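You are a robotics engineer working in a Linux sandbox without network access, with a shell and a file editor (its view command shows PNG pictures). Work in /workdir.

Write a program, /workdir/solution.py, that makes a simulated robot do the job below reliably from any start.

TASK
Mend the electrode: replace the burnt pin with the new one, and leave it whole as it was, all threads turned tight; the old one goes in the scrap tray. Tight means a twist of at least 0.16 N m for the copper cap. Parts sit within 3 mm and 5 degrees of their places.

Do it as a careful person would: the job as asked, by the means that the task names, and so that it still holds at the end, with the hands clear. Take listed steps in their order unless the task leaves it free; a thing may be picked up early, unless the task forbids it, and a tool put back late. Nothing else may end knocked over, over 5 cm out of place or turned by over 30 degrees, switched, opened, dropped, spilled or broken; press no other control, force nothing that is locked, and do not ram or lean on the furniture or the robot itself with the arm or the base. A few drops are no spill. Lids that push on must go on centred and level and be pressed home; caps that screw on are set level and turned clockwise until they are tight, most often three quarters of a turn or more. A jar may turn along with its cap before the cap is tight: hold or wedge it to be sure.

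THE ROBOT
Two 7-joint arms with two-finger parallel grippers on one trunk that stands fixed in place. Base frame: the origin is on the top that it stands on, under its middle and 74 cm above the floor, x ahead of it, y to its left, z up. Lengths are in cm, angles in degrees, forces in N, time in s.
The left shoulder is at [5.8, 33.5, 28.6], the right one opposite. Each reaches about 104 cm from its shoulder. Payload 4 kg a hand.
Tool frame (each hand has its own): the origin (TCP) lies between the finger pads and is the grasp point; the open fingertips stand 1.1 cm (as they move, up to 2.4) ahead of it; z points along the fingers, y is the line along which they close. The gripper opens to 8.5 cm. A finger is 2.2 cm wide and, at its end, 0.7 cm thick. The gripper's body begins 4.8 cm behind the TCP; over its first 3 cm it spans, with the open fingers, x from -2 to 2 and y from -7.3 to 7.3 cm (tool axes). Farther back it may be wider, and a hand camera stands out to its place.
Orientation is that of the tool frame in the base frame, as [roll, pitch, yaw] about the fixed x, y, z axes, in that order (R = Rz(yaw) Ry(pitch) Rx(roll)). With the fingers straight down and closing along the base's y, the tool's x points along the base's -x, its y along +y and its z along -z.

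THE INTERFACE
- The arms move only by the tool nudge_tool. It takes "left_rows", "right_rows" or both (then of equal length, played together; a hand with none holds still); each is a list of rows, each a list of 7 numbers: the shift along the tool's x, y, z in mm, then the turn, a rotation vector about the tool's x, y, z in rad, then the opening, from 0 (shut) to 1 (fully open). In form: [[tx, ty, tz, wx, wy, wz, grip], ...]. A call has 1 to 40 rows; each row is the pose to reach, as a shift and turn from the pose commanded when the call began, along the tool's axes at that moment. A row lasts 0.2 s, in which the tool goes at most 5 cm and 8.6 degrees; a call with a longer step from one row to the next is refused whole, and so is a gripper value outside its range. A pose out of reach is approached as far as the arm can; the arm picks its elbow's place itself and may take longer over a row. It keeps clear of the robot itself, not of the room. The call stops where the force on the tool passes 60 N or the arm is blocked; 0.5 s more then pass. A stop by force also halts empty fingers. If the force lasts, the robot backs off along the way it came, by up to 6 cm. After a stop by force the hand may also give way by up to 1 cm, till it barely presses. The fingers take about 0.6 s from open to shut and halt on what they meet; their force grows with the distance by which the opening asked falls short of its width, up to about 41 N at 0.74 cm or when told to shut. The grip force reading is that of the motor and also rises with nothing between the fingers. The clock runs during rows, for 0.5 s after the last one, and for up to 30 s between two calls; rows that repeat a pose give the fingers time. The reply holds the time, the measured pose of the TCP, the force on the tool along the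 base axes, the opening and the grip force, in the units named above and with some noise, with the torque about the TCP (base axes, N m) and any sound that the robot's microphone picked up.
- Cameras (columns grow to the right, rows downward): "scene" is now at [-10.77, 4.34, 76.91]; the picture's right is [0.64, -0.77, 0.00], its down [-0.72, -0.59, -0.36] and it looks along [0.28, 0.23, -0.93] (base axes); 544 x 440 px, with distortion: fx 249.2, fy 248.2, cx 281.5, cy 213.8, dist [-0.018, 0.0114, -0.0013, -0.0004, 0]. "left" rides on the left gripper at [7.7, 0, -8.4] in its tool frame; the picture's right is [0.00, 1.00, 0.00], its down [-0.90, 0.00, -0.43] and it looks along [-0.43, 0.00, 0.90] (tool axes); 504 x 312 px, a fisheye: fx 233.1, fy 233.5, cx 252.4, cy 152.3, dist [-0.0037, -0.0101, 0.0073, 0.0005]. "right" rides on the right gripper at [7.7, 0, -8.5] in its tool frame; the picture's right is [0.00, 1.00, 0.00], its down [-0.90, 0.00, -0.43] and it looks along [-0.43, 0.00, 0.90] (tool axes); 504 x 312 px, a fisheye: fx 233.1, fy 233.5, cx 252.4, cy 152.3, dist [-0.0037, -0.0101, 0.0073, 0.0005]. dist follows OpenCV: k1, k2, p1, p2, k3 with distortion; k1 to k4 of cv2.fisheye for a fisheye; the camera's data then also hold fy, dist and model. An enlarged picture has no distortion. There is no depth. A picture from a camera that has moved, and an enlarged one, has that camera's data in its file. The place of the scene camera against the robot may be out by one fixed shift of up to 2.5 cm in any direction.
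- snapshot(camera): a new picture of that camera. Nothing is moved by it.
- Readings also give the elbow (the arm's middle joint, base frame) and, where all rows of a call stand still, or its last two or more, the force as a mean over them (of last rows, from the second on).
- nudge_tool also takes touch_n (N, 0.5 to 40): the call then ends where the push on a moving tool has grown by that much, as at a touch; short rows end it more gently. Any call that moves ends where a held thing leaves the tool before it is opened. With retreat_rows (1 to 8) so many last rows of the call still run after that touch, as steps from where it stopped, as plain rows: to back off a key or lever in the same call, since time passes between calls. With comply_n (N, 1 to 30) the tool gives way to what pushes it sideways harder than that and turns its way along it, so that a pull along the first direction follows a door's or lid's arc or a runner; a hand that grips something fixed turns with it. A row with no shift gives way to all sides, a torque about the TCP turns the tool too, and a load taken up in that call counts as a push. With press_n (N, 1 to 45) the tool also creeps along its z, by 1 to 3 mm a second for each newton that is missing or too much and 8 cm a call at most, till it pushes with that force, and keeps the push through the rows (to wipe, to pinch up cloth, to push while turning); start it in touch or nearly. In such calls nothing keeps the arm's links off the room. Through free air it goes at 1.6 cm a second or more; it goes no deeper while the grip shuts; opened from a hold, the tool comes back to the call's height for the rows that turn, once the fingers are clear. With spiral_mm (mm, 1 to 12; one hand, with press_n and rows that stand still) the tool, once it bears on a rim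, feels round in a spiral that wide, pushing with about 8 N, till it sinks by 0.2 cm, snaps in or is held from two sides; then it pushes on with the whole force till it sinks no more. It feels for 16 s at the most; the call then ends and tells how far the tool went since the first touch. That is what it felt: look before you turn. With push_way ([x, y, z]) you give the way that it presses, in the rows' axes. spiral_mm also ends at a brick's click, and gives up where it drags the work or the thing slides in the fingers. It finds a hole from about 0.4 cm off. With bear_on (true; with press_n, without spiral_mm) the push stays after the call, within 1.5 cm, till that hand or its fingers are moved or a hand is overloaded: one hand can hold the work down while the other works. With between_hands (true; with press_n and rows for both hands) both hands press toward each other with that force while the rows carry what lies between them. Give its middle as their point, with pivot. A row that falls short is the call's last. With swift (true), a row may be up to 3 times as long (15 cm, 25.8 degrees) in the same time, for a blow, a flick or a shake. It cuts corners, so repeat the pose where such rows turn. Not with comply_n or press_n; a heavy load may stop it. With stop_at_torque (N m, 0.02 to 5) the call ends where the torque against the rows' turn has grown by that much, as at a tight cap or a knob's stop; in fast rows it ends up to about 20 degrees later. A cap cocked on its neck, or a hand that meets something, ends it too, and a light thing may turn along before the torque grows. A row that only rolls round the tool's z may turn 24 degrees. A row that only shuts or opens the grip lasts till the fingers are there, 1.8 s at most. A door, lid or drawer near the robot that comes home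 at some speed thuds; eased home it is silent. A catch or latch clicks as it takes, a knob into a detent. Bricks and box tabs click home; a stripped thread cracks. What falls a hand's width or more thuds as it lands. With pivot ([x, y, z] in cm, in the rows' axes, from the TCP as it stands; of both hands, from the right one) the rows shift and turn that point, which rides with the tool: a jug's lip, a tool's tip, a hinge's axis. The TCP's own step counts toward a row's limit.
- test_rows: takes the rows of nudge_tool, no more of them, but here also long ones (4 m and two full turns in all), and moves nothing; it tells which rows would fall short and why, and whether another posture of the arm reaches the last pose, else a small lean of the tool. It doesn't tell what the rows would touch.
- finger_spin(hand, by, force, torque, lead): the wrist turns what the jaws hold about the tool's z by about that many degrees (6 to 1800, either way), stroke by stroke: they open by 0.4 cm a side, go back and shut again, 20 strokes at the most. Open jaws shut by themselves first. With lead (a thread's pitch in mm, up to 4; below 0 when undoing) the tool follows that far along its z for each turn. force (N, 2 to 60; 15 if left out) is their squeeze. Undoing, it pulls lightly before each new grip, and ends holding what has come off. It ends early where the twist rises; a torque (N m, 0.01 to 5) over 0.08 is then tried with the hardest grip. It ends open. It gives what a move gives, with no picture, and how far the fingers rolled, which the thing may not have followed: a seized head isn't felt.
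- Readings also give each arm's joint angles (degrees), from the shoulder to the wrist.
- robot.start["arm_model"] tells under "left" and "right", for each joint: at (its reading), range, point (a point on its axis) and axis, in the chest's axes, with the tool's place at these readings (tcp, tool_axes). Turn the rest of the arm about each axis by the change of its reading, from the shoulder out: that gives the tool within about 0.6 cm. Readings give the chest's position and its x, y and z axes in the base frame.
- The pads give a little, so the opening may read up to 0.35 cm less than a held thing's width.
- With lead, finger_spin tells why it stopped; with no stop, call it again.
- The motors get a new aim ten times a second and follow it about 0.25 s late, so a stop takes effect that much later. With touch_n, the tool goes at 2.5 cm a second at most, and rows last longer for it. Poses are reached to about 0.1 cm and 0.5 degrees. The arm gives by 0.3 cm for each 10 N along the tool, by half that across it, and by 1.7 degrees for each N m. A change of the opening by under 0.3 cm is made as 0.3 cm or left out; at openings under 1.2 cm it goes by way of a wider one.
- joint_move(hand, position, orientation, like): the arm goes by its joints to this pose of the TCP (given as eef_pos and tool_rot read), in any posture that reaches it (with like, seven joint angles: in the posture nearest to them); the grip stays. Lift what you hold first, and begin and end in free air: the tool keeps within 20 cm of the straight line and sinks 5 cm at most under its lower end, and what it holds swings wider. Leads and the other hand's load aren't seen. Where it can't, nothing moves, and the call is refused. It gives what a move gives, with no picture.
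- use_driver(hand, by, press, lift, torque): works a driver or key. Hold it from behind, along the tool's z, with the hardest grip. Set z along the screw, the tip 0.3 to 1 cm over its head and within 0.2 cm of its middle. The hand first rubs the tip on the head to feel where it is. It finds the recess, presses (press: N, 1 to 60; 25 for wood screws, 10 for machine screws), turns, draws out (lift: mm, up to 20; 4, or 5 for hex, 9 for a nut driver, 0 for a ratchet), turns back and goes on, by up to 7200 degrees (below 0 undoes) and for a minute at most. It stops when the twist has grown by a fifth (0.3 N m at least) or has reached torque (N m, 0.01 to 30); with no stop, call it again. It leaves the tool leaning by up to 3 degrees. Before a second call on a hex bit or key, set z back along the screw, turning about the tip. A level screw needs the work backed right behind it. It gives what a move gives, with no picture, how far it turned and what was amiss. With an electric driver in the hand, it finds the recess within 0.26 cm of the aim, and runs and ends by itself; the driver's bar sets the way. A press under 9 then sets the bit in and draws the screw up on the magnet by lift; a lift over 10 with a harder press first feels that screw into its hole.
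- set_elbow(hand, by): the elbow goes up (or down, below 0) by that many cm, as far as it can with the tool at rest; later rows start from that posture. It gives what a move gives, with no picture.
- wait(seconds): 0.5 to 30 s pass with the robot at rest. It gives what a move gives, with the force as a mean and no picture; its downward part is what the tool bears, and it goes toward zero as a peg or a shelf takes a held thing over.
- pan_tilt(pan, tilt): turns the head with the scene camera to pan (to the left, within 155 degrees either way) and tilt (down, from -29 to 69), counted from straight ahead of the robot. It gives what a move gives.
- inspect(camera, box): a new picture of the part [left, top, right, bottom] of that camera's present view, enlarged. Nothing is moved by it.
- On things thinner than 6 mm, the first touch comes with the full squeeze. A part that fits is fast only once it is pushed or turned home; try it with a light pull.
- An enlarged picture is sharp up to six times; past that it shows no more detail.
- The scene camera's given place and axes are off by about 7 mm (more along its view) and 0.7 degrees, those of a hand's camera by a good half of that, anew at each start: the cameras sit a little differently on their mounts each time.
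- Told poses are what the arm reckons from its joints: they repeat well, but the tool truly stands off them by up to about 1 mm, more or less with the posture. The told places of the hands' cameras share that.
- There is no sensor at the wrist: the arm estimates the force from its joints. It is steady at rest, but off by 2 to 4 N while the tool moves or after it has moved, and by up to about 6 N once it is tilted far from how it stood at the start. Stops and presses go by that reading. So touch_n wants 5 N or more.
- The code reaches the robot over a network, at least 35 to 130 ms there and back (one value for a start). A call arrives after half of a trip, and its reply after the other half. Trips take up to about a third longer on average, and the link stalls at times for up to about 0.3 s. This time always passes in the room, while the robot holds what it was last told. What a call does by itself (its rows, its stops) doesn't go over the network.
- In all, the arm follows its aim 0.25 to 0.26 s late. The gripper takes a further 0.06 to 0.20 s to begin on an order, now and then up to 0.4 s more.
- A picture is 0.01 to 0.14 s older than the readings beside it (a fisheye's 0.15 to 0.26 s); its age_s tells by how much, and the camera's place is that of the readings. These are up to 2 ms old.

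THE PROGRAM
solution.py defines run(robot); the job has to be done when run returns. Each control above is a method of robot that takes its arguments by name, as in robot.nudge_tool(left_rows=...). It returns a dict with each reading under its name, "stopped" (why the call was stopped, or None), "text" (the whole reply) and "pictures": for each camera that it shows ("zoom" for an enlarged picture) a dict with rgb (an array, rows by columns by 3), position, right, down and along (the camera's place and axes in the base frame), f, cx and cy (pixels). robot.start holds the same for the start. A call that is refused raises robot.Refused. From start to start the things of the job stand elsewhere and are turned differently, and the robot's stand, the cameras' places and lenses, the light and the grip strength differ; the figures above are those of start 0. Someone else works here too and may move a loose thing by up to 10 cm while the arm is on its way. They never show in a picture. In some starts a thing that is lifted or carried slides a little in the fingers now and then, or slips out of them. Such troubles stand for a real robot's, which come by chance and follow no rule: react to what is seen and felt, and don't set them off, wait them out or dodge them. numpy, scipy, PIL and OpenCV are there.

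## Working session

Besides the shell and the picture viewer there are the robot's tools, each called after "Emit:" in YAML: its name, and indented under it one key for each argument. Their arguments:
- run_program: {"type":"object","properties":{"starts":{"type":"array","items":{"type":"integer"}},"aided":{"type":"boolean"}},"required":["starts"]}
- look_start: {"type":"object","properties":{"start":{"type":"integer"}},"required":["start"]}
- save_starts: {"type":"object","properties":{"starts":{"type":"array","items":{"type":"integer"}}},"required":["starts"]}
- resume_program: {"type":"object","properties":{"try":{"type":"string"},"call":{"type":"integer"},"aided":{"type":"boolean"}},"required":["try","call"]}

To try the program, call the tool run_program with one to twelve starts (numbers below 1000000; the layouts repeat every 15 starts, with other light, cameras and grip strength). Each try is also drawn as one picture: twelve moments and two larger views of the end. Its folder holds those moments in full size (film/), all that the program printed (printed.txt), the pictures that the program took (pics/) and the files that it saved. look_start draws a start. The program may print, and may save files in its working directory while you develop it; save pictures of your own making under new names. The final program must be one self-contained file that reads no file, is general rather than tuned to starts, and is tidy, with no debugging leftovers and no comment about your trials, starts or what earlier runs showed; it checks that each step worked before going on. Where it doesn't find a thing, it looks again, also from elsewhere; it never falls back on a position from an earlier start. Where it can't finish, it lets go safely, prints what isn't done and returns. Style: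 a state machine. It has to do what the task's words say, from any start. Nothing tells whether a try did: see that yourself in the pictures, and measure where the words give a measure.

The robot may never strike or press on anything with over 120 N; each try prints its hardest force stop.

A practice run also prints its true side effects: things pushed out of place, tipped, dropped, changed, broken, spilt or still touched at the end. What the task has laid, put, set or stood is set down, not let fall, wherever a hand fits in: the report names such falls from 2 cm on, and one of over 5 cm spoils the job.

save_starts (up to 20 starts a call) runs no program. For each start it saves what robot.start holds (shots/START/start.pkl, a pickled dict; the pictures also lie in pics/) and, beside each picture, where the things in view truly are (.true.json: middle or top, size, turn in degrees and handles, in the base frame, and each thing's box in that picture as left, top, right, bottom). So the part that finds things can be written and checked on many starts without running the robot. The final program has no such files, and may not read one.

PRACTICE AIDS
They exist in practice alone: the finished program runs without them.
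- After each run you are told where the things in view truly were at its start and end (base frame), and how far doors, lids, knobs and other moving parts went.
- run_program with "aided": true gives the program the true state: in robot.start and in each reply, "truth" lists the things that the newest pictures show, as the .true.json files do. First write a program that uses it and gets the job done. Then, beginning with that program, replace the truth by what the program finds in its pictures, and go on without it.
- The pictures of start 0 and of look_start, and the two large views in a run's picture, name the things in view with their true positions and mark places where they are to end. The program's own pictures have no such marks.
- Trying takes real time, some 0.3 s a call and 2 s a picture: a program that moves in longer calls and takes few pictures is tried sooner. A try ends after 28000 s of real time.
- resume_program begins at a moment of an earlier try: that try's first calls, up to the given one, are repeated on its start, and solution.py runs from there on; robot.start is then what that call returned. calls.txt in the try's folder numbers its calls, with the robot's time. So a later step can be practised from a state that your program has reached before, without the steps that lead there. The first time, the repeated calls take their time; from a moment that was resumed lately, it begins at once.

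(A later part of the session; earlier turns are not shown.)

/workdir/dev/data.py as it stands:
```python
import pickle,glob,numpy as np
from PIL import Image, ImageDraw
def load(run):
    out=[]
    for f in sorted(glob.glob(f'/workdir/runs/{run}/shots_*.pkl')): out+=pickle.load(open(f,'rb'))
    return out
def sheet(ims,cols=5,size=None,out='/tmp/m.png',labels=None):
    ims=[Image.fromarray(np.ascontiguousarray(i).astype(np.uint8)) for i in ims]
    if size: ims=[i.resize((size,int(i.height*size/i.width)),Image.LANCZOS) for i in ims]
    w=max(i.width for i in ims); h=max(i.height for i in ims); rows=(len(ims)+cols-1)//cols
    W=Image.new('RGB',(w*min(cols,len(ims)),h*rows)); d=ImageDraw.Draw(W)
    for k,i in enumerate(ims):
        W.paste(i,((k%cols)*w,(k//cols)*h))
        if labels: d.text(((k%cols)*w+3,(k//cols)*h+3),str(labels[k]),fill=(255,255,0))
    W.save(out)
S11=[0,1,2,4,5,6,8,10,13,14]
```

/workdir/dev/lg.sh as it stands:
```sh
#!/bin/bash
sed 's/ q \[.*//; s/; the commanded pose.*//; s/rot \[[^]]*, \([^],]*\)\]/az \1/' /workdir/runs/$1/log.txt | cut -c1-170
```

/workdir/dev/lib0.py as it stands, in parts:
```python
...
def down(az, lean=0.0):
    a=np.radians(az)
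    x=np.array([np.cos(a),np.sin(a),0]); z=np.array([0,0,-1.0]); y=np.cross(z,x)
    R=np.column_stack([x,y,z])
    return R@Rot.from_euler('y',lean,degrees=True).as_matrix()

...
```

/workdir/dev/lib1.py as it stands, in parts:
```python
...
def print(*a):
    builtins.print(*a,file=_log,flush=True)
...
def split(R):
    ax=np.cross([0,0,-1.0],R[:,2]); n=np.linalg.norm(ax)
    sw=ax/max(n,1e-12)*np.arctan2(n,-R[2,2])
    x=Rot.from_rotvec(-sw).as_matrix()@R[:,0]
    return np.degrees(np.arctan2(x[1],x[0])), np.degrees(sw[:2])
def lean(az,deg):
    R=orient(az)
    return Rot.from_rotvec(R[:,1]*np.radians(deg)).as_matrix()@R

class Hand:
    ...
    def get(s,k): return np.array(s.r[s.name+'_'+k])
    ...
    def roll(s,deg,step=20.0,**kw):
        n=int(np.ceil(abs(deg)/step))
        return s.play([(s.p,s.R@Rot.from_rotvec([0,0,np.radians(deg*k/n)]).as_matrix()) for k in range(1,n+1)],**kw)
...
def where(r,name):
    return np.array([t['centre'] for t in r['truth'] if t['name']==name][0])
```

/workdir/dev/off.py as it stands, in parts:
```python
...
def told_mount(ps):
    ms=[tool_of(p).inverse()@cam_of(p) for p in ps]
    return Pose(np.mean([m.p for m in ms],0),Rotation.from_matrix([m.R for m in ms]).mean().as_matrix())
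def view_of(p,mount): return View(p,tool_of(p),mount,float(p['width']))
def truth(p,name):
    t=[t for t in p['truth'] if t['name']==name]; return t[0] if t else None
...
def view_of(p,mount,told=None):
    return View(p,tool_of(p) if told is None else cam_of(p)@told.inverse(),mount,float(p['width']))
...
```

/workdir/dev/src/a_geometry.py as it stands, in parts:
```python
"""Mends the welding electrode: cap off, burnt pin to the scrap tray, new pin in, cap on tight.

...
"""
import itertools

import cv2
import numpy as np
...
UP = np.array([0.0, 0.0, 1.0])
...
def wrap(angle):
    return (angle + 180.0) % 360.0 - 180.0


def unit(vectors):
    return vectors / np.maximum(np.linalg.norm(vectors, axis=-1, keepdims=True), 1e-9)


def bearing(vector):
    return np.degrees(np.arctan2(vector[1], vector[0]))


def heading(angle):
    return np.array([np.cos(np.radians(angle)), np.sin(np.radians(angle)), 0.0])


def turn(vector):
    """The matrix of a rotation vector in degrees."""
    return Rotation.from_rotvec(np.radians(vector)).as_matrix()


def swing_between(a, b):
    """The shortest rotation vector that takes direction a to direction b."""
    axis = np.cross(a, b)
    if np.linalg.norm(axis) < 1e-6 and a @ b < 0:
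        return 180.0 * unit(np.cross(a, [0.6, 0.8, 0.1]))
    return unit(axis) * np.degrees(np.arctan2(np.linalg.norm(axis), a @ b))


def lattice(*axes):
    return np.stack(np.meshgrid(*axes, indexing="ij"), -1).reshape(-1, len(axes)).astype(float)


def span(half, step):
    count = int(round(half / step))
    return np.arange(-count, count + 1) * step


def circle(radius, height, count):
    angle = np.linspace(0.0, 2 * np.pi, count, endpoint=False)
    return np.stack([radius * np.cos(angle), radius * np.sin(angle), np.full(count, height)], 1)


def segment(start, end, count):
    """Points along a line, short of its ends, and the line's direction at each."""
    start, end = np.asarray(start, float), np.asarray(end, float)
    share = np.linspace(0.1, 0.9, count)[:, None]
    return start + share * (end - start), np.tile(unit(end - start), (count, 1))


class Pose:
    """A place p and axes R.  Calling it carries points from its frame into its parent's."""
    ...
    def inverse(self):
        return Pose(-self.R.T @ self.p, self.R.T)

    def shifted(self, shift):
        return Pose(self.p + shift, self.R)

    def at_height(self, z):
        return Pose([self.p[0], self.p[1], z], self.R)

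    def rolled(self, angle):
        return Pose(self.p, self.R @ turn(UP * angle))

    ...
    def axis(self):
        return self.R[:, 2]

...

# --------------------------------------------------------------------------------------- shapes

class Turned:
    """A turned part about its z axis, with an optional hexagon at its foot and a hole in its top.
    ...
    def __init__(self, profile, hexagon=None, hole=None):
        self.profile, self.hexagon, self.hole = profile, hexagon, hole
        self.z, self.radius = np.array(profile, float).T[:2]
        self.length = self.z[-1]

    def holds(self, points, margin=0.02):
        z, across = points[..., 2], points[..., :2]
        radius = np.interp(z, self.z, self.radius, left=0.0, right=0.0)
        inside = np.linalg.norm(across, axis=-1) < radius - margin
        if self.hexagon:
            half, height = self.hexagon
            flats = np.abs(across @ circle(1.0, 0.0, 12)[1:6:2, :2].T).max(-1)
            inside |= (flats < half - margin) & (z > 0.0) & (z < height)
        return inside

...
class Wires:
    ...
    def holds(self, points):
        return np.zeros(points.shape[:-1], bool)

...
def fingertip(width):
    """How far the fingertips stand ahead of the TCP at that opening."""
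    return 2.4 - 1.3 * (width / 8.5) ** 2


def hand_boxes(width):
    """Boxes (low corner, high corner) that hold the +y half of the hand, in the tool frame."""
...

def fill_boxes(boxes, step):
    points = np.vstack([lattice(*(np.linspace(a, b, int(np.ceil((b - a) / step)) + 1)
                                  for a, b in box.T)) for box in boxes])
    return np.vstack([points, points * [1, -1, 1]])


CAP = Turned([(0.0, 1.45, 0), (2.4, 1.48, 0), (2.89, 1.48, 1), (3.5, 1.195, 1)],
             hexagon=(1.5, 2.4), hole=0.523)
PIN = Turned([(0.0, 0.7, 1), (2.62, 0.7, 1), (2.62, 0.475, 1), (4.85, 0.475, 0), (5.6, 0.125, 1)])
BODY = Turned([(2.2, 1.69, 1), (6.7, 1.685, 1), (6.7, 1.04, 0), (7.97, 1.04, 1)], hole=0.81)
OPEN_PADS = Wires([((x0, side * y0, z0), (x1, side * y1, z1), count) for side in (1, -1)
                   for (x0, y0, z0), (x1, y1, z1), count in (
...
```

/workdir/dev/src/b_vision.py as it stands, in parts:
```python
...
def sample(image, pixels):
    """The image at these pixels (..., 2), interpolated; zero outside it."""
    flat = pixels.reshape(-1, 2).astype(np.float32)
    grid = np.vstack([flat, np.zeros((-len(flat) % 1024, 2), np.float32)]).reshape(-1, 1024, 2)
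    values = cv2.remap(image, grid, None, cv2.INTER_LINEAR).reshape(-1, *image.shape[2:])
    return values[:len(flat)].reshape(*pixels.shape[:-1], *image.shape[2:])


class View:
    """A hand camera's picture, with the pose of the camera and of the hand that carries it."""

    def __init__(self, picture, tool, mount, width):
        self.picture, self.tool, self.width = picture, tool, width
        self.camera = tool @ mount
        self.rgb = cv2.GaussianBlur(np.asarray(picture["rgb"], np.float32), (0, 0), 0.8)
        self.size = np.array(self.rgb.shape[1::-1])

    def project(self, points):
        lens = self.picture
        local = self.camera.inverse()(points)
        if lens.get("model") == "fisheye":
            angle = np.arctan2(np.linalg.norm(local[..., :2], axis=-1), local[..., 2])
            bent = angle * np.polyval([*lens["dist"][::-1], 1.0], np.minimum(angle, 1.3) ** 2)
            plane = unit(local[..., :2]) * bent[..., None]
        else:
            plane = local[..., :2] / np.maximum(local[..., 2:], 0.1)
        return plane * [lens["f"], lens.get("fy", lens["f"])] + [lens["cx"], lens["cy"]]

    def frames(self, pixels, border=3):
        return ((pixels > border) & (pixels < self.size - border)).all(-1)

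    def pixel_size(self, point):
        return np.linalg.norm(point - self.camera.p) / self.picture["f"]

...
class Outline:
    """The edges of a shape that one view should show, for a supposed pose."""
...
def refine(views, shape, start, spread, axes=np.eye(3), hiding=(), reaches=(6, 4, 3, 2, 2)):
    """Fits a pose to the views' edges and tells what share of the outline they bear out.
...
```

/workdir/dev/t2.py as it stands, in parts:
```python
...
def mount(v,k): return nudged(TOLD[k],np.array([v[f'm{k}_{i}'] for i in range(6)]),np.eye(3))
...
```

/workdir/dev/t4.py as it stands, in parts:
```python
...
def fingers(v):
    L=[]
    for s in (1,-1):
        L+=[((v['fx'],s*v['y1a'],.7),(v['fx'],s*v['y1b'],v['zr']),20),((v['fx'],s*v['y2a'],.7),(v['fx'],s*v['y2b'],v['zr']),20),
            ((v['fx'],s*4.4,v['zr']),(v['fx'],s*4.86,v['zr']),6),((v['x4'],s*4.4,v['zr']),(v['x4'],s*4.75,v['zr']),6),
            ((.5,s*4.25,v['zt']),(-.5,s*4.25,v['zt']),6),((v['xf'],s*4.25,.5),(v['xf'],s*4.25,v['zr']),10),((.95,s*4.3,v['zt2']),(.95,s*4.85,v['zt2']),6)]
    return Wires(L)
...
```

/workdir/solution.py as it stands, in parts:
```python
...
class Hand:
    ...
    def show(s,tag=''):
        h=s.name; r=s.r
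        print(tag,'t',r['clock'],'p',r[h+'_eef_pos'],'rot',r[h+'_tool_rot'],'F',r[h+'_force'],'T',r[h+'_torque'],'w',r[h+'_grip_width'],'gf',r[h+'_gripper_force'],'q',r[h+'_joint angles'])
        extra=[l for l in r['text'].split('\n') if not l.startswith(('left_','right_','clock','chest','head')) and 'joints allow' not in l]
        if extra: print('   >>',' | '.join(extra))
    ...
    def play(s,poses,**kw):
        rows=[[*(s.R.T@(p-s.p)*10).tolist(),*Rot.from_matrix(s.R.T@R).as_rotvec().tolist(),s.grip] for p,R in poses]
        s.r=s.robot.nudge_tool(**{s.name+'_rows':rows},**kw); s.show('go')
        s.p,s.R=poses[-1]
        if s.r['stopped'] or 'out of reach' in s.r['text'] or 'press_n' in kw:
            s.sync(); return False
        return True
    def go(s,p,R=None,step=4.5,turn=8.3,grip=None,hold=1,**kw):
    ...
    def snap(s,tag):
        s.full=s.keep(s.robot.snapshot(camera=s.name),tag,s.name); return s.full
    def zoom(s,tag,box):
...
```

View /tmp/m.png

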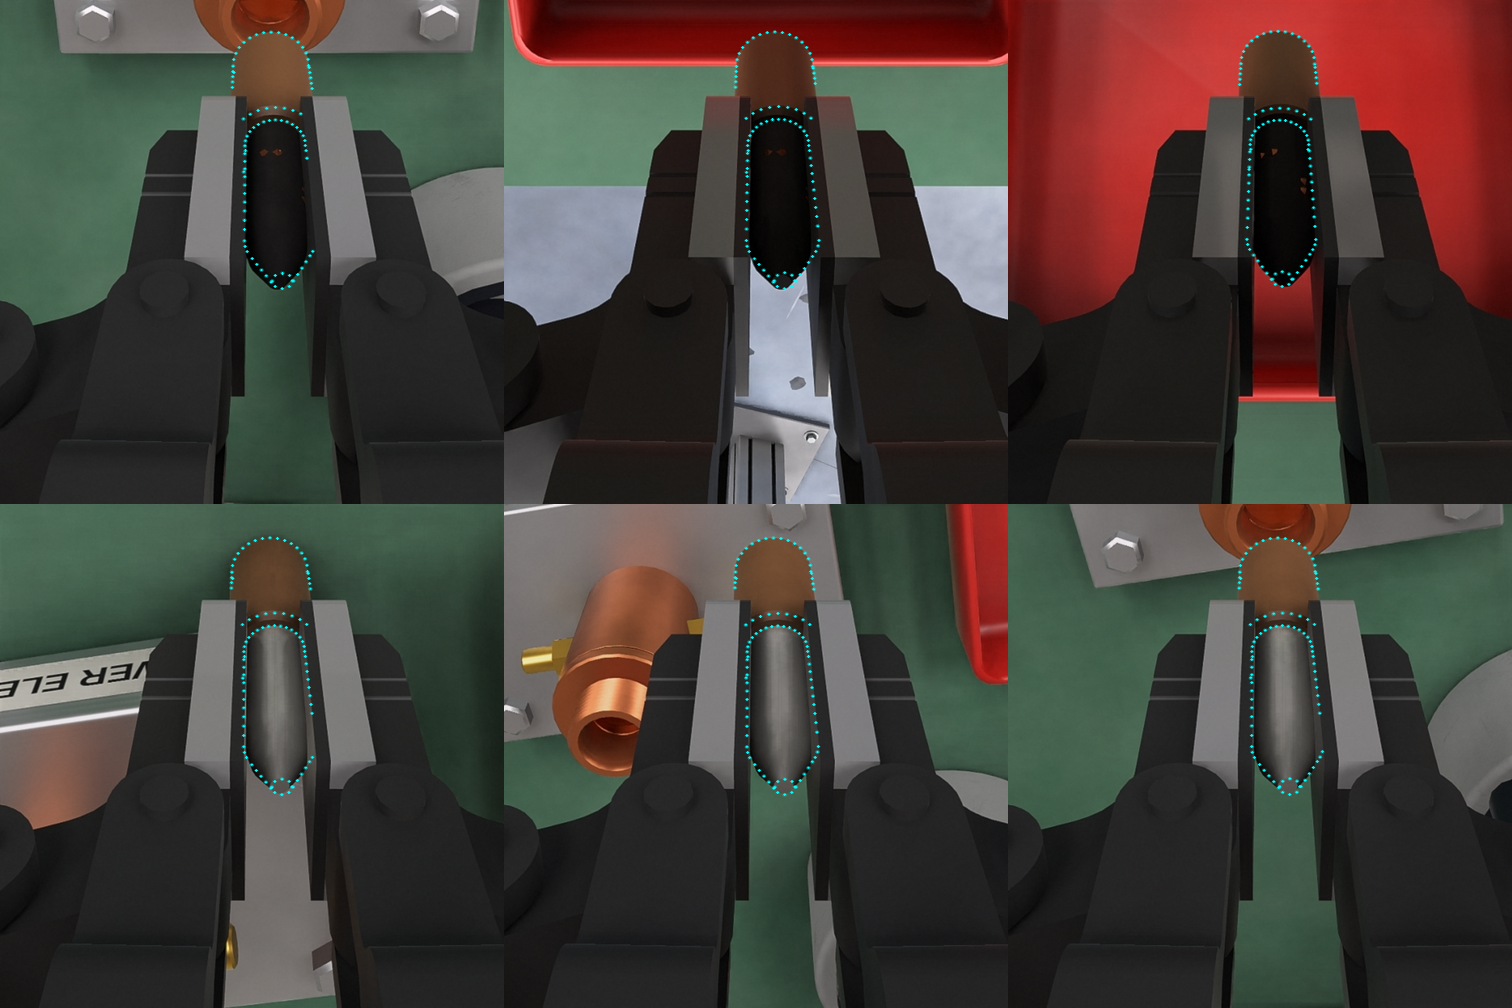

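```bash
cd /workdir/dev/src; python - <<'EOF'
import pickle
s=pickle.load(open('/workdir/shots/0/start.pkl','rb'))
print(s['arm_model']['right'] if not isinstance(s['arm_model']['right'],dict) else {k:(v if k!='joints' else [(j['range'],j['point']) for j in v]) for k,v in s['arm_model']['right'].items()})
print(list(s))
s=open('b_vision.py').read()
s=s.replace('''        self.size = np.array(self.rgb.shape[1::-1])
''','''        self.size = np.array(self.rgb.shape[1::-1])
        hue, strength, self.light = cv2.split(cv2.cvtColor(self.rgb / 255, cv2.COLOR_RGB2HSV))
        lit = self.light > 0.07
        self.copper = lit & (strength > 0.3) & (hue > 10) & (hue < 41)
        self.red = lit & (strength > 0.42) & (np.abs(wrap(hue + 2)) < 11)
        self.green = lit & (strength > 0.15) & (hue > 85) & (hue < 178)
''')
old=s[s.index('    def project(self, points):'):s.index('    def frames(')]
new='''    def bend(self, angle):
        return np.polyval([*self.picture["dist"][::-1], 1.0], np.minimum(angle, 1.3) ** 2)

    def project(self, points):
        lens = self.picture
        local = self.camera.inverse()(points)
        if lens.get("model") == "fisheye":
            angle = np.arctan2(np.linalg.norm(local[..., :2], axis=-1), local[..., 2])
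            plane = unit(local[..., :2]) * (angle * self.bend(angle))[..., None]
        else:
            plane = local[..., :2] / np.maximum(local[..., 2:], 0.1)
        return plane * [lens["f"], lens.get("fy", lens["f"])] + [lens["cx"], lens["cy"]]

    def ray(self, pixel):
        """The direction in which a pixel of a fisheye picture looks."""
        lens = self.picture
        plane = (np.array(pixel) - [lens["cx"], lens["cy"]]) / [lens["f"], lens["fy"]]
        angle = bent = np.linalg.norm(plane)
        for _ in range(3):
            angle = bent / self.bend(angle)
        return self.camera.R @ np.append(unit(plane) * np.sin(angle), np.cos(angle))

    def along(self, ray, height):
        """Where a ray from the camera comes down to that height."""
        return self.camera.p + ray * (height - self.camera.p[2]) / min(ray[2], -0.1)

    def read(self, image, points):
        return sample(image.astype(np.float32), self.project(points))

    def shadow(self, clouds):
        """The pixels that these convex clouds of points cover."""
        mask = np.zeros(self.rgb.shape[:2], np.uint8)
        for cloud in clouds:
            cv2.fillConvexPoly(mask, cv2.convexHull(self.project(cloud).round().astype(np.int32)), 1)
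        return mask > 0

    def hand_shadow(self):
        halves = [box_points(box, 1.5) for box in hand_boxes(self.width)[:4]]
        return self.shadow(self.tool(half * [1, side, 1]) for half in halves for side in (1, -1))

    def blobs(self, mask, height):
        """The ray to each patch of the mask, and its area in cm2 if it lies at that height."""
        mask = cv2.morphologyEx(mask.astype(np.uint8), cv2.MORPH_OPEN, np.ones((2, 2), np.uint8))
        _, _, stats, centres = cv2.connectedComponentsWithStats(mask)
        rays = [self.ray(centre) for centre in centres[1:]]
        return [(ray, pixels * self.pixel_size(self.along(ray, height)) ** 2)
                for ray, pixels in zip(rays, stats[1:, cv2.CC_STAT_AREA]) if pixels >= 8]

'''
s=s.replace(old,new)
open('b_vision.py','w').write(s)
s=open('a_geometry.py').read()
old=s[s.index('def fill_boxes'):s.index('CAP = Turned')]
new='''def box_points(box, step):
    return lattice(*(np.linspace(a, b, int(np.ceil((b - a) / step)) + 1) for a, b in box.T))


def hand_points(width):
    half = np.vstack([box_points(box, step) for box, step
                      in zip(hand_boxes(width), (0.5, 0.8, 1.2, 2.0, 2.5, 1.5, 2.5, 3.5))])
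    return np.vstack([half, half * [1, -1, 1]])


'''
s=s.replace(old,new)
s=s.replace('''        self.length = self.z[-1]
''','''        self.length = self.z[-1]
        self.cloud = np.vstack([circle(r, z, 24) for z, r, _ in profile])
        if hexagon:
            self.corners = circle(hexagon[0] / np.cos(np.pi / 6), 0.0, 6)
            self.cloud = np.vstack([self.cloud, self.corners, self.corners + UP * hexagon[1]])
''')
s=s.replace('''            half, height = self.hexagon
            corners = circle(half / np.cos(np.pi / 6), 0.0, 6)
            for a, b in zip(corners, np.roll(corners, 1, 0)):''','''            height = self.hexagon[1]
            for a, b in zip(self.corners, np.roll(self.corners, 1, 0)):''')
s=s.replace('''OPEN_PADS = ''','''WHOLE = Turned([(2.2, 1.69, 1), (6.7, 1.685, 1), (6.7, 1.48, 0), (9.59, 1.48, 1), (10.2, 1.195, 1),
                (10.2, 0.5, 1), (11.15, 0.475, 0), (11.9, 0.125, 1)])
OPEN_PADS = ''')
s=s.replace("import itertools\n\n","from collections import Counter\n\n")
old=s[s.index('def swing_between'):s.index('def lattice')]
s=s.replace(old,'''def turn_of(matrix):
    return Rotation.from_matrix(matrix).as_rotvec(degrees=True)


''')
s=s.replace('''# --------------------------------------------------------------------------------------- shapes
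''','''def tool_axes(azimuth, lean=0.0):
    """Fingers down, the camera's side toward the azimuth, the tips leaning that way by lean."""
    return turn(UP * azimuth) @ turn([0.0, -lean, 0.0]) @ np.diag([1.0, -1.0, -1.0])


def azimuth_of(pose):
    return bearing(pose.R[:, 1]) + 90.0


def lean_of(pose):
    return np.degrees(np.arctan2(pose.R[2, 0], -pose.R[2, 2]))


# --------------------------------------------------------------------------------------- shapes
''')
open('a_geometry.py','w').write(s)
EOF
cat > c_bench.py <<'EOF'


# ---------------------------------------------------------------------------------------- bench

PLATE, PLATE_TOP = np.array([4.0, 6.0]), 2.2
TRAY, TRAY_FLOOR, TRAY_TOP = np.array([5.0, 6.5]), 0.4, 2.8
NECK_TOP, PIN_SEAT, CAP_SEAT, THREAD_START, PITCH = 7.97, 6.3, 6.7, 7.2, 0.15
ARM_BASES = {"left": np.array([5.8, 33.5, 0.0]), "right": np.array([5.8, -33.5, 0.0])}


class Block:
    """An upright obstacle: a rectangle of these half sides, grown by a radius, up to a height."""

    def __init__(self, pose, half, radius, top):
        self.local, self.half, self.radius, self.top = pose.inverse(), np.array(half), radius, top

    def beside(self, points):
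        over = np.abs(self.local(points)[..., :2]) - self.half
        return np.linalg.norm(np.maximum(over, 0), axis=-1) + np.minimum(over.max(-1), 0) - self.radius

    def distance(self, points):
        return apart(self.beside(points), points[..., 2] - self.top)


def apart(beside, above):
    """The distance from an upright thing, given how far beside and above it a point is."""
    return (np.hypot(np.maximum(beside, 0), np.maximum(above, 0))
            + np.minimum(np.maximum(beside, above), 0))


ROBOT_BLOCKS = [*(Block(Pose(base), (0, 0), 5.2, 36.0) for base in ARM_BASES.values()),
                Block(Pose(), (0, 0), 5.2, 7.0), Block(Pose(), (7.5, 3.0), 0.0, 12.0),
                Block(Pose([-2.0, 0.0, 0.0]), (0, 0), 3.0, 80.0),
                Block(Pose([-54.0, 0.0, 0.0]), (50, 99), 0.0, 30.0)]


class Part:
    """A loose part and what is known of its place.

    width: between the jaws; heart: the height of the middle of its copper colour; hold_upright
    and hold_lying: how far from its foot the fingertips take it; shaft: its pin's colour.
    """

    def __init__(self, name, shape, width, heart, hold_upright, hold_lying, shaft=None):
        self.name, self.shape, self.width, self.heart = name, shape, width, heart
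        self.hold_upright, self.hold_lying, self.shaft = hold_upright, hold_lying, shaft
        self.pose = None
        self.lost_at = None

    def cloud(self):
        return self.pose(self.shape.cloud)

    def middle(self):
        return self.pose(UP * self.shape.length / 2)

    def block(self):
        pose = Pose(self.middle(), turn(UP * bearing(self.pose.axis)))
        reach = np.abs(pose.inverse()(self.cloud())[:, :2]).max(0)
        return Block(pose, reach - reach.min(), reach.min(), self.cloud()[:, 2].max())

    def spread(self):
        """How far its pose may be off, as it rests now."""
        if self.pose.p[2] > PIN_SEAT - 0.5:
            return [0.2, 0.2, 0.4, 2.0, 2.0, 3.0 if self.shape.hexagon else 0.0]
        if 15 < self.pose.tilt < 165:
            return [0.5, 0.5, 0.05, 2.0, 2.0, 5.0]
        return [0.5, 0.5, 0.0, 0.0, 0.0, 3.0 if self.shape.hexagon else 0.0]

    def stances(self):
        """The ways it can rest on a level top: each a list of turns, the likeliest way first."""
        spins = [turn(UP * yaw) for yaw in range(0, 60 if self.shape.hexagon else 1, 5)]
        ways = [spins, [turn(UP * yaw) @ turn([90.0, 0.0, 0.0]) for yaw in range(0, 360, 4)]]
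        if self.shape.hexagon:
            ways.append([spin @ turn([180.0, 0.0, 0.0]) for spin in spins])
        return ways

    def looks_right(self, view, pose):
        """Whether the picture has this part's colours where the pose puts it."""
        if not self.shaft:
            return view.read(view.copper, pose(circle(1.3, 2.0, 24))).mean() > 0.5
        shaft = pose(np.vstack([circle(0.2, z, 6) for z in (4.4, 4.7, 5.0)]))
        light = np.median(view.read(view.light, shaft))
        if self.shaft == "white":
            return light > 0.4 and view.read(view.green | view.red | view.copper, shaft).mean() < 0.5
        return light < 0.4


class Bench:
    """What stands on the bench, and where its bare green top has been seen."""

    STEP = 0.5
    CELLS = lattice(np.arange(-10, 50, STEP), np.arange(-55, 55, STEP), [0.0]).reshape(120, 220, 3)

    def __init__(self, parts):
        self.parts = parts
        self.electrode = self.tray = None
        self.bare = np.zeros(self.CELLS.shape[:2], bool)
        self.clutter = np.zeros(self.bare.shape, np.float32)

    def observe(self, view):
        self.bare |= view.read(view.green, self.CELLS) > 0.9
        known = self.bare.copy()
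        for pose, half in ((self.electrode, PLATE), (self.tray, TRAY)):
            if pose:
                known |= Block(pose, half, 1.5, 0.0).beside(self.CELLS) < 0
        self.clutter = self.STEP * cv2.distanceTransform(known.astype(np.uint8), cv2.DIST_L2, 5)

    def blocks(self, but=None):
        blocks = [part.block() for part in self.parts if part.pose and part is not but]
        if self.electrode:
            blocks += [Block(self.electrode, PLATE, 0.0, PLATE_TOP),
                       Block(self.electrode, (0.0, 2.7), 0.6, 5.0),
                       Block(self.electrode, (0.0, 0.0), 1.7, CAP_SEAT),
                       Block(self.electrode, (0.0, 0.0), 1.1, NECK_TOP)]
            blocks += [Block(self.electrode @ Pose(bolt), (0.0, 0.0), 0.55, 2.7)
                       for bolt in lattice([-2.75, 2.75], [-4.75, 4.75], [0.0])]
        if self.tray:
            for way in (*np.eye(3)[:2], *-np.eye(3)[:2]):
                wall = self.tray @ Pose(way * np.append(TRAY - 0.2, 0.0))
                blocks.append(Block(wall, (TRAY - 0.2) * (way[:2] == 0), 0.2, TRAY_TOP))
        return blocks

    def gaps(self, points, but=None):
        """The least distance of the points from each obstacle, the robot and unknown things."""
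        cells = (points[:, 1::-1] - self.CELLS[0, 0, 1::-1]) / self.STEP
        unknown = apart(sample(self.clutter, cells) - 0.2, points[:, 2] - 2.0).min()
        return np.array([unknown, *(block.distance(points).min()
                                    for block in self.blocks(but) + ROBOT_BLOCKS)])

    def support(self, point):
        """The height of the top on which a thing at that point rests."""
        if Block(self.electrode, PLATE, 0.0, 0.0).beside(point) < 0:
            return PLATE_TOP
        return TRAY_FLOOR if self.in_tray(point) else 0.0

    def in_tray(self, points):
        return self.tray is not None and (Block(self.tray, TRAY, 0.0, 0.0).beside(points) < 0).all()

    def on_electrode(self, pose):
        return np.linalg.norm((pose.p - self.electrode.p)[:2]) < 1.0 and pose.p[2] > PIN_SEAT - 0.5

    def spots(self, base, but):
        """Some roomy places near the electrode for the arm on that base, each with its cost."""
        room = self.STEP * cv2.distanceTransform(self.bare.astype(np.uint8), cv2.DIST_L2, 5)
        for block in self.blocks(but):
            room = np.minimum(room, block.beside(self.CELLS))
        cost = 0.06 * np.linalg.norm(self.CELLS - self.electrode.p, axis=2) + np.maximum(6.0 - room, 0)
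        for centre, keep in ((base, 32.0), (base * [1, -1, 1], 22.0), (np.zeros(3), 17.0)):
            cost += 0.3 * np.maximum(keep - np.linalg.norm(self.CELLS - centre, axis=2), 0)
        cost[room < 2.5] = np.inf
        for _ in range(5):
            best = np.unravel_index(np.argmin(cost), cost.shape)
            if np.isfinite(cost[best]):
                yield self.CELLS[best], cost[best]
            cost[np.linalg.norm(self.CELLS - self.CELLS[best], axis=2) < 4.0] = np.inf

    def electrode_shadow(self, view):
        nipples = box_points(np.array([[-0.7, -3.4, 3.6], [0.7, 3.4, 5.0]]), 2.0)
        return view.shadow([self.electrode(BODY.cloud * [1.1, 1.1, 1.0]), self.electrode(nipples)])


def frame_points(half, height):
    """Points round a rectangle of these half sides."""
    points = lattice(np.linspace(-1, 1, 7), np.linspace(-1, 1, 9), [1.0])
    return points[np.abs(points[:, :2]).max(1) == 1] * [*half, height]


def match_rectangle(view, image, inside, outside, centres):
    """The pose that best puts the inside points on the image's high values, the rest on low."""
    best = None
    for yaw in range(-90, 90, 4):
        R = turn(UP * yaw)
        scores = (view.read(image, centres[:, None] + inside @ R.T).mean(1)
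                  - 0.5 * view.read(image, centres[:, None] + outside @ R.T).mean(1))
        if best is None or scores.max() > best[0]:
            best = scores.max(), Pose(centres[np.argmax(scores)], R)
    return best[1]


def plate_pose(view, centre):
    """The electrode's pose at that centre, turned as its plate is."""
    return match_rectangle(view, ~view.green, frame_points(PLATE - 0.4, PLATE_TOP),
                           frame_points(PLATE + 0.8, 1.0), centre[None] * [1, 1, 0])


def tray_pose(view):
    """The scrap tray's pose if most of it shows in the view."""
    hidden = view.hand_shadow()
    blobs = view.blobs(view.red & ~hidden, TRAY_TOP)
    if not blobs:
        return None
    ray, _ = max(blobs, key=lambda blob: min(blob[1], 150.0))
    image = np.where(view.red, 1.0, -1.0) * ~hidden
    inside = np.vstack([frame_points(TRAY - 0.3, TRAY_TOP), frame_points(TRAY - 0.7, TRAY_FLOOR)])
    pose = Pose(view.along(ray, 1.5) * [1, 1, 0])
    for half, step in ((4.0, 0.8), (0.8, 0.2)):
        centres = pose.p + lattice(span(half, step), span(half, step), [0.0])
        pose = match_rectangle(view, image, inside, frame_points(TRAY + 0.9, 1.5), centres)
    seen = view.read(image, pose(inside))
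    return pose if (seen > 0).mean() > 0.55 and (seen < 0).mean() < 0.2 else None
EOF
cd ..; cat > t8.py <<'EOF'
from off import *
import time
MT={k:Pose(*v) for k,v in pickle.load(open('/tmp/mounts.pkl','rb')).items()}
ims=[]
for run in ['011_start%d'%k for k in S11]+['014_start%d'%k for k in (1,2,4,5,10)]:
    k=int(run.split('start')[1]); s=load(run); M=told_mount(s); out=[]
    T=[truth(p,'scrap tray') for p in s]; T=np.array([t for t in T if t][0]['centre'])
    for p in s:
        if p.get('model')!='fisheye': continue
        v=view_of(p,MT[k],M); t=tray_pose(v)
        out.append('-' if t is None else '%.1f/%d'%(np.linalg.norm((t.p-T)[:2]),bearing(t.R[:,0])))
        if (p['tag']=='survey2' and k in(0,1,4,8,13,14)) or (run=='014_start2' and p['tag'] in('full','laid')):
            im=p['rgb'].copy(); h=v.hand_shadow(); im[h]=im[h]//2+[0,0,100]; m=cv2.morphologyEx(v.copper.astype(np.uint8),cv2.MORPH_OPEN,np.ones((2,2),np.uint8))>0; im[m]=[255,255,0]; ims.append(im)
        if p['tag']=='survey2': out.append('plate%d'%bearing(plate_pose(v,np.array(truth(p,'copper cap')['centre'])).R[:,0]))
    print(run,' '.join(out))
sheet(ims,cols=3)
EOF
time python t8.py
```

```text
{'at': [46.87, 23.92, -1.51, 82.12, 0.66, 73.96, 131.52], 'range': [[-175.0, 175.0], [-126.0, 126.0], [-175.0, 175.0], [2.0, 145.0], [-175.0, 175.0], [-117.0, 117.0], [-175.0, 175.0]], 'point': [[6.0, -33.0, -12.83], [6.39, -33.37, 0.0], [12.69, -27.58, 19.23], [18.05, -20.93, 38.47], [30.86, -5.51, 32.72], [37.6, 2.11, 29.79], [37.6, 2.12, 13.05]], 'axis': [[0.0, 0.0, 1.0], [-0.7298, 0.6836, 0.0], [-0.2772, -0.296, -0.9141], [-0.7461, 0.6658, 0.0107], [-0.6377, -0.719, 0.2763], [-0.7482, 0.6635, -0.0004], [-0.0003, 0.0002, 1.0]], 'slides': [False, False, False, False, False, False, False], 'tcp': [37.6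, 2.12, -1.16], 'tool_axes': [[-1.0, 0.0008, -0.0003], [0.0008, 1.0, -0.0002], [0.0003, -0.0002, -1.0]]}
['stopped', 'text', 'clock', 'left_eef_pos', 'left_tool_rot', 'left_force', 'left_torque', 'left_grip_width', 'left_gripper_force', 'left_joint angles', 'left_elbow', 'right_eef_pos', 'right_tool_rot', 'right_force', 'right_torque', 'right_grip_width', 'right_gripper_force', 'right_joint angles', 'right_elbow', 'chest position', 'chest axes', 'head pan, tilt', 'pictures', 'arm_model']
011_start0 0.3/-2 0.2/2 plate2 0.2/2 0.2/-2 0.4/2 0.3/-2 0.5/2 0.0/2
011_start1 0.3/-2 0.2/2 plate-2 0.2/2 0.3/2 0.4/2 0.4/-2 0.6/-2 0.3/-2
011_start2 0.2/2 0.3/2 plate-2 0.1/-2 0.5/2 0.6/2 0.5/-2 0.2/2 0.3/2
011_start4 0.0/-2 0.1/2 plate-2 0.2/-2 0.4/-2 0.6/2 0.5/-2 0.3/-2 0.5/-2
011_start5 0.2/2 0.3/-2 plate-2 0.2/2 0.5/2 0.5/-2 0.4/2 0.3/-2 0.5/-2
011_start6 0.1/2 0.2/-2 plate2 0.2/2 0.5/2 0.5/2 0.3/2 0.2/-2 0.1/2
011_start8 0.0/2 0.2/2 plate-2 0.1/-2 0.5/2 0.3/2 0.5/-2 0.7/-2 0.3/2
011_start10 0.1/2 0.1/2 plate-2 0.1/2 0.4/2 0.4/2 0.6/-2 0.6/2 0.2/-2
011_start13 0.4/2 0.2/2 plate2 0.2/-2 0.3/2 - 0.2/2 0.5/2 -
011_start14 0.5/2 0.3/-2 plate2 0.3/2 0.6/-2 - 0.0/2 0.3/2 0.2/-2
014_start1 0.3/2 0.0/2 0.1/2 0.1/-2 0.3/-2 - - - -
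014_start2 0.4/2 0.2/2 0.1/2 0.1/-2 - - - - -
014_start4 0.4/-2 0.1/2 0.3/2 - - 0.3/-2 0.3/2 1.5/-82 -
014_start5 0.5/2 0.1/-2 0.3/2 0.5/2 0.4/2 0.2/-2 0.1/2 0.3/-2 1.6/-89
014_start10 0.4/-2 0.2/-2 0.2/-2 0.1/2 0.3/-2 0.3/2 0.3/2 0.2/-2 2.0/-89
real	0m17.403s
user	0m16.849s
sys	0m0.397s
```

View /tmp/m.png

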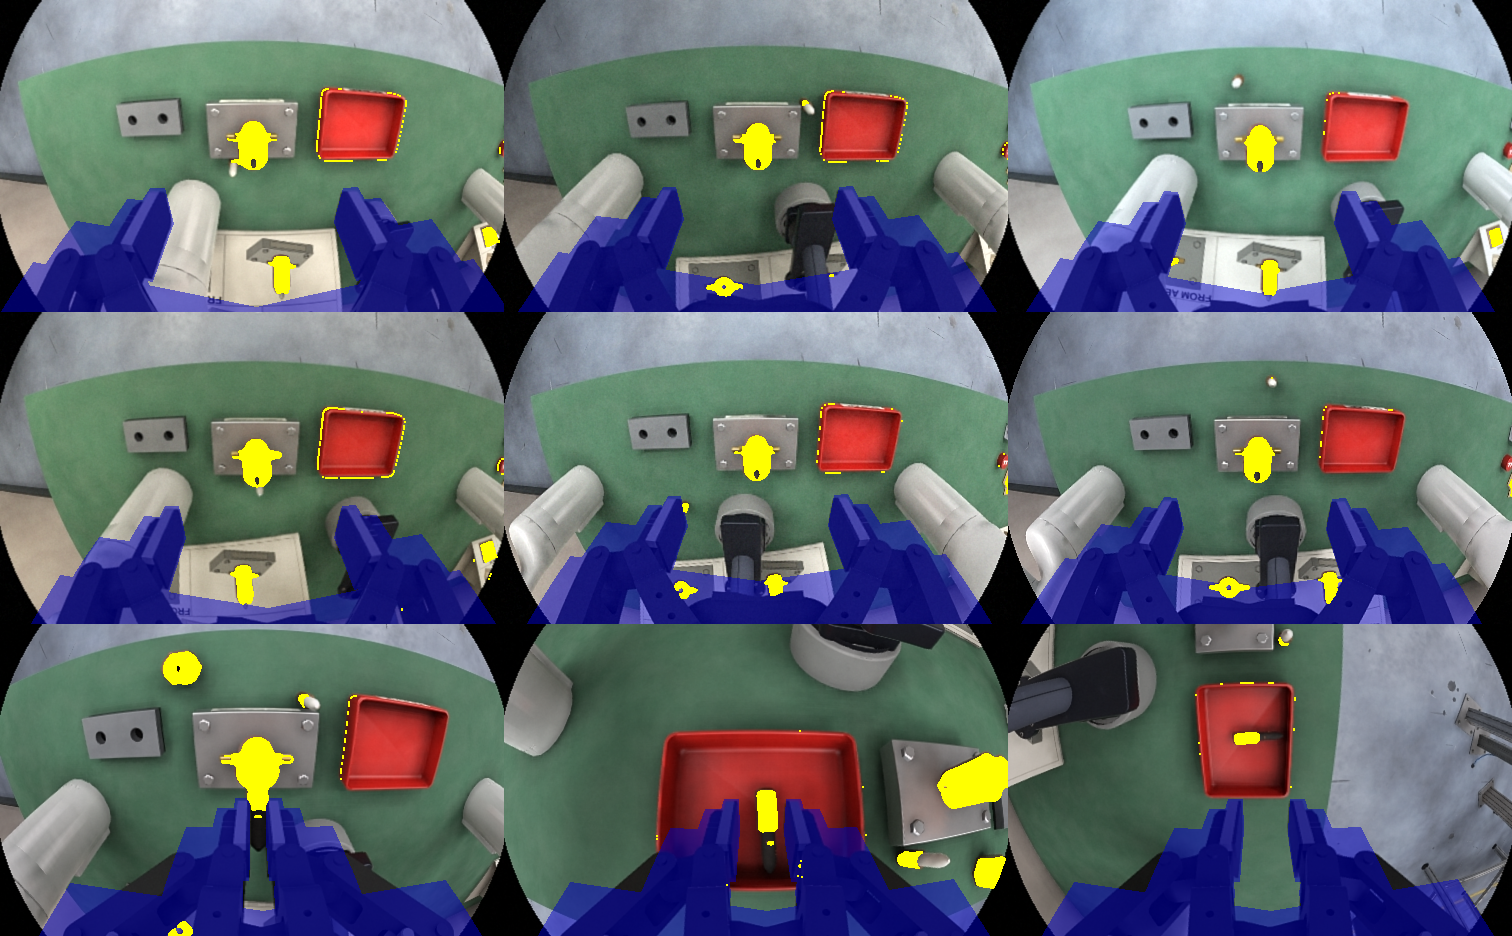

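```bash
cd /workdir/dev/src; python - <<'EOF'
s=open('b_vision.py').read()
old=s[s.index("        self.copper = lit &"):s.index("    def bend(")]
new='''        self.red = lit & (strength > 0.42) & (np.abs(wrap(hue + 2)) < 11)
        self.green = lit & (strength > 0.15) & (hue > 85) & (hue < 178)
        fringe = grown(self.red, 2) & grown(self.green, 2)
        self.copper = lit & (strength > 0.3) & (hue > 10) & (hue < 41) & ~fringe

'''
s=s.replace(old,new)
s=s.replace('''class View:''','''def grown(mask, pixels):
    return cv2.dilate(mask.astype(np.uint8), np.ones((2 * pixels + 1,) * 2, np.uint8)) > 0


class View:''')
s=s.replace("        return mask > 0\n","        return grown(mask, 1)\n")
open('b_vision.py','w').write(s)
s=open('c_bench.py').read()
s=s.replace("range(-90, 90, 4)","range(-90, 90, 3)")
s=s.replace("def spots(self, base, but):","def spots(self, but):").replace("Some roomy places near the electrode for the arm on that base, each with its cost.","Some roomy places near the electrode and well away from the robot, each with its cost.")
s=s.replace("((base, 32.0), (base * [1, -1, 1], 22.0), (np.zeros(3), 17.0))","((ARM_BASES[\"left\"], 27.0), (ARM_BASES[\"right\"], 27.0), (0.0, 17.0))")
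old=s[s.index("def tray_pose(view):"):]
new='''TRAY_POINTS = np.vstack([frame_points(TRAY - 0.4, TRAY_TOP), frame_points(TRAY - 0.8, TRAY_FLOOR)])


def tray_evidence(view):
    """For each pixel: 1 if it is red, -1 if it is not, 0 if the hand hides it."""
    return np.where(view.red, 1.0, -1.0) * ~view.hand_shadow()


def tray_shares(view, pose):
    """The shares of a tray at that pose that show red, and that show another colour."""
    seen = view.read(tray_evidence(view), pose(TRAY_POINTS))
    return (seen > 0).mean(), (seen < 0).mean()


def tray_pose(view):
    """The scrap tray's pose, if nearly all of it shows in the view."""
    image = tray_evidence(view)
    for ray, area in view.blobs(image > 0, TRAY_TOP):
        if area < 50:
            continue
        pose = Pose(view.along(ray, 1.5) * [1, 1, 0])
        for half, step in ((4.0, 0.8), (0.8, 0.2)):
            centres = pose.p + lattice(span(half, step), span(half, step), [0.0])
            pose = match_rectangle(view, image, TRAY_POINTS, frame_points(TRAY + 0.9, 1.5), centres)
        if tray_shares(view, pose)[0] > 0.8:
            return pose
    return None
'''
s=s.replace(old,new)
s=s.replace("NECK_TOP, PIN_SEAT, CAP_SEAT, THREAD_START, PITCH = 7.97, 6.3, 6.7, 7.2, 0.15","NECK_TOP, PIN_SEAT, CAP_SEAT, THREAD_START, PITCH = 7.97, 6.3, 6.7, 7.15, 0.15")
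open('c_bench.py','w').write(s)
EOF
cat > d_arm.py <<'EOF'


# ------------------------------------------------------------------------------------------ arm

FULL_OPEN = 8.5


class Setback(Exception):
    """A step did not work out, so that things must be looked at anew."""


def mismatch(a, b):
    """How far apart two tool poses put the TCP and the things near it."""
    points = [[0.0, 0.0, 0.0], [0.0, 0.0, 5.0], [4.0, 0.0, 0.0]]
    return np.linalg.norm(a(points) - b(points), axis=1).max()


class Arm:
    """One arm with its gripper and camera.

    aim is the pose last commanded; load is the loose part held, and grasp its pose in the tool.
    """

    def __init__(self, robot, name):
        self.robot, self.name, self.base = robot, name, ARM_BASES[name]
        self.side = 1 if name == "right" else -1
        self.reply = robot.start
        self.aim, self.opening = self.tool, FULL_OPEN
        self.load = self.grasp = None
        self.lens = robot.start["pictures"][name]
        axes = np.array([self.lens[way] for way in ("right", "down", "along")]).T
        self.mount = self.tool.inverse() @ Pose(self.lens["position"], turn(turn_of(axes)))
        self.calibrated = False

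    @property
    def tool(self):
        turned = Rotation.from_euler("xyz", self.reply[self.name + "_tool_rot"], degrees=True)
        return Pose(self.reply[self.name + "_eef_pos"], turned.as_matrix())

    @property
    def width(self):
        return float(self.reply[self.name + "_grip_width"])

    def twist(self, pose):
        """About how far the wrist is wound up at that pose."""
        return wrap(azimuth_of(pose) - bearing(pose.p - self.base))

    def path(self, start, goal, step=4.0, sweep=8.0):
        """Poses from start to goal that turn the hand the way that its wrist can go."""
        spin = (bearing(goal.p - self.base) + self.twist(goal)
                - bearing(start.p - self.base) - self.twist(start))
        swing = turn_of(turn(-spin * UP) @ goal.R @ start.R.T)
        count = max(np.linalg.norm(goal.p - start.p) / step, (abs(spin) + np.linalg.norm(swing)) / sweep)
        return [Pose(start.p + share * (goal.p - start.p),
                     turn(share * spin * UP) @ turn(share * swing) @ start.R)
                for share in np.linspace(0.0, 1.0, int(count) + 2)[1:]]

    def rows(self, poses):
        steps = [self.aim.inverse() @ pose for pose in poses]
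        return {self.name + "_rows": [[*(10 * step.p).tolist(), *np.radians(turn_of(step.R)).tolist(),
                                       float(self.opening / FULL_OPEN)] for step in steps]}

    def reaches(self, poses):
        """Whether the arm can go through these poses, one after the other."""
        chain = [self.aim]
        for pose in poses:
            chain += self.path(chain[-1], pose, 15.0, 45.0)
        try:
            return "every row is in reach" in self.robot.test_rows(**self.rows(chain[1:]))["text"]
        except self.robot.Refused:
            return False

    def play(self, poses, **options):
        """Goes through the poses in one call; False if it was stopped on the way."""
        start = self.aim
        self.reply = self.robot.nudge_tool(**self.rows(poses), **options)
        self.aim = poses[-1]
        if "on the row's line" in self.reply["text"]:
            way = unit(self.aim.p - start.p)
            self.aim = Pose(start.p + way * (way @ (self.tool.p - start.p)), start.R)
        elif self.reply["stopped"] or "press_n" in options:
            self.aim = self.tool
        self.feel_load()
        return not self.reply["stopped"]

    def feel_load(self):
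        if self.load and self.width < 0.5 * self.load.width:
            part, self.load = self.load, None
            part.pose, part.lost_at = None, (self.tool @ self.grasp).p
            self.reply = self.robot.wait(seconds=3.0)
            raise Setback(f"the {part.name} slipped out of the fingers")

    def move(self, goal, step=4.0, within=0.4):
        """Goes to the goal through free air and corrects what it is off by."""
        for _ in range(3):
            poses = self.path(self.aim, goal, step) + [goal, goal]
            for first in range(0, len(poses), 20):
                if not self.play(poses[first:first + 20]):
                    raise Setback(f"the {self.name} arm was stopped: {self.reply['stopped']}")
            if mismatch(self.tool, goal) < within:
                return
            self.aim = self.tool
        if mismatch(self.tool, goal) > 0.5:
            raise Setback(f"the {self.name} arm fell short of its aim")

    def lower(self, goal, force, slack):
        """Goes down to the goal, or to a firm touch; False if that is over slack above it."""
        for _ in range(4):
            before = self.tool.p[2]
            step = max(0.2, (self.aim.p[2] - goal.p[2]) / 30)
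            self.play(self.path(self.aim, goal, step), touch_n=force)
            if self.tool.p[2] - goal.p[2] < slack:
                return True
            if before - self.tool.p[2] < 0.15:
                break
        return False

    def roll(self, angle, step=20.0, **options):
        """Turns the hand about its own axis, clockwise from above; False if it was stopped."""
        shares = np.linspace(0.0, 1.0, int(np.ceil(abs(angle) / step)) + 1)[1:]
        return self.play([self.aim.rolled(angle * share) for share in shares], **options)

    def grip(self, opening):
        self.opening = min(opening, FULL_OPEN)
        self.play([self.aim] * 3)

    def swing_to(self, place, azimuth):
        """Goes by the joints to a place high over the bench, with the elbow up."""
        goal = Pose(place, tool_axes(azimuth))
        like = [self.side * bearing(goal.p - self.base), 20, 0, 90, 0, 70, self.side * self.twist(goal)]
        turned = Rotation.from_matrix(goal.R).as_euler("xyz", degrees=True)
        try:
            self.reply = self.robot.joint_move(hand=self.name, position=goal.p.tolist(),
                                               orientation=turned.tolist(), like=[float(v) for v in like])
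            self.aim = self.tool
        except self.robot.Refused:
            self.move(goal)

    def park(self):
        if self.aim.p[2] < 24.0:
            self.move(self.aim.at_height(24.0))
        self.swing_to([30.0, -62.0 * self.side, 34.0], -40.0 * self.side)

    def snapshot(self):
        self.reply = self.robot.snapshot(camera=self.name)
        return View(self.reply["pictures"][self.name], self.tool, self.mount, self.width)

    def zoom(self, point, half):
        """An enlarged view of what lies within half cm of the point; None if it is out of sight."""
        wide = View(self.lens, self.tool, self.mount, self.width)
        centre, reach = wide.project(point), max(36.0, half / wide.pixel_size(point))
        if not wide.frames(centre, 15):
            return None
        box = np.clip([centre - reach, centre + reach], 0, wide.size).round().astype(int)
        self.reply = self.robot.inspect(camera=self.name, box=box.ravel().tolist())
        return View(self.reply["pictures"]["zoom"], self.tool, self.mount, self.width)

    def calibrate(self):
        """Finds how the camera truly sits on the hand, from the edges of the open fingers."""
        self.grip(FULL_OPEN)
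        for _ in range(4):
            pictures = [self.zoom(self.tool([0.5, side * 4.5, -0.7]), 2.7).picture for side in (1, -1)]
            views = [View(picture, Pose(), self.mount, FULL_OPEN) for picture in pictures]
            shifts = lattice(span(1.2, 0.06), span(1.2, 0.06), span(1.5, 0.15)) @ self.mount.R.T
            spread = [0.5, 0.5, 0.5, 0.4, 0.4, 0.4]
            pads, _ = fit(views, OPEN_PADS, [Pose()], shifts, spread, blur=3.0)
            pads, share = refine(views, OPEN_PADS, pads, spread)
            if share > 0.75:
                self.mount, self.calibrated = pads.inverse() @ self.mount, True
                return
            self.move(self.aim.rolled(-25.0 * self.side))
        raise Setback(f"the {self.name} camera does not show its fingers clearly")
EOF
cat > e_job.py <<'EOF'


# ------------------------------------------------------------------------- looking and handling

# One way to do a step.  make() gives the tool's pose from what is known by then; the hand comes
# down to it from rise cm higher; then: further poses that must be free and within reach.
Option = namedtuple("Option", "cost make rise then", defaults=(0.0, ()))

LOOK_HEIGHT = 18.0
GOOD_FIT = 0.5


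def pads_at(R, point, width, contact):
    """The tool pose with that tool point over the point, and the pads' lowest corner as low."""
    lowest = fingertip(width) * R[2, 2] - 1.1 * abs(R[2, 0])
    return Pose([*(point - R @ contact)[:2], point[2] - lowest], R)


def slant_of(grasp):
    """How far a held part's axis is from pointing back along the fingers."""
    return np.degrees(np.arctan2(grasp.axis[0], -grasp.axis[2]))


class Handler:
    """Finds, picks up and puts down the loose parts, with one arm at a time."""

    def __init__(self, robot):
        self.arms = [Arm(robot, "right"), Arm(robot, "left")]
        self.arm = None
        self.cap = Part("copper cap", CAP, 3.0, 1.75, 0.6, 1.9)
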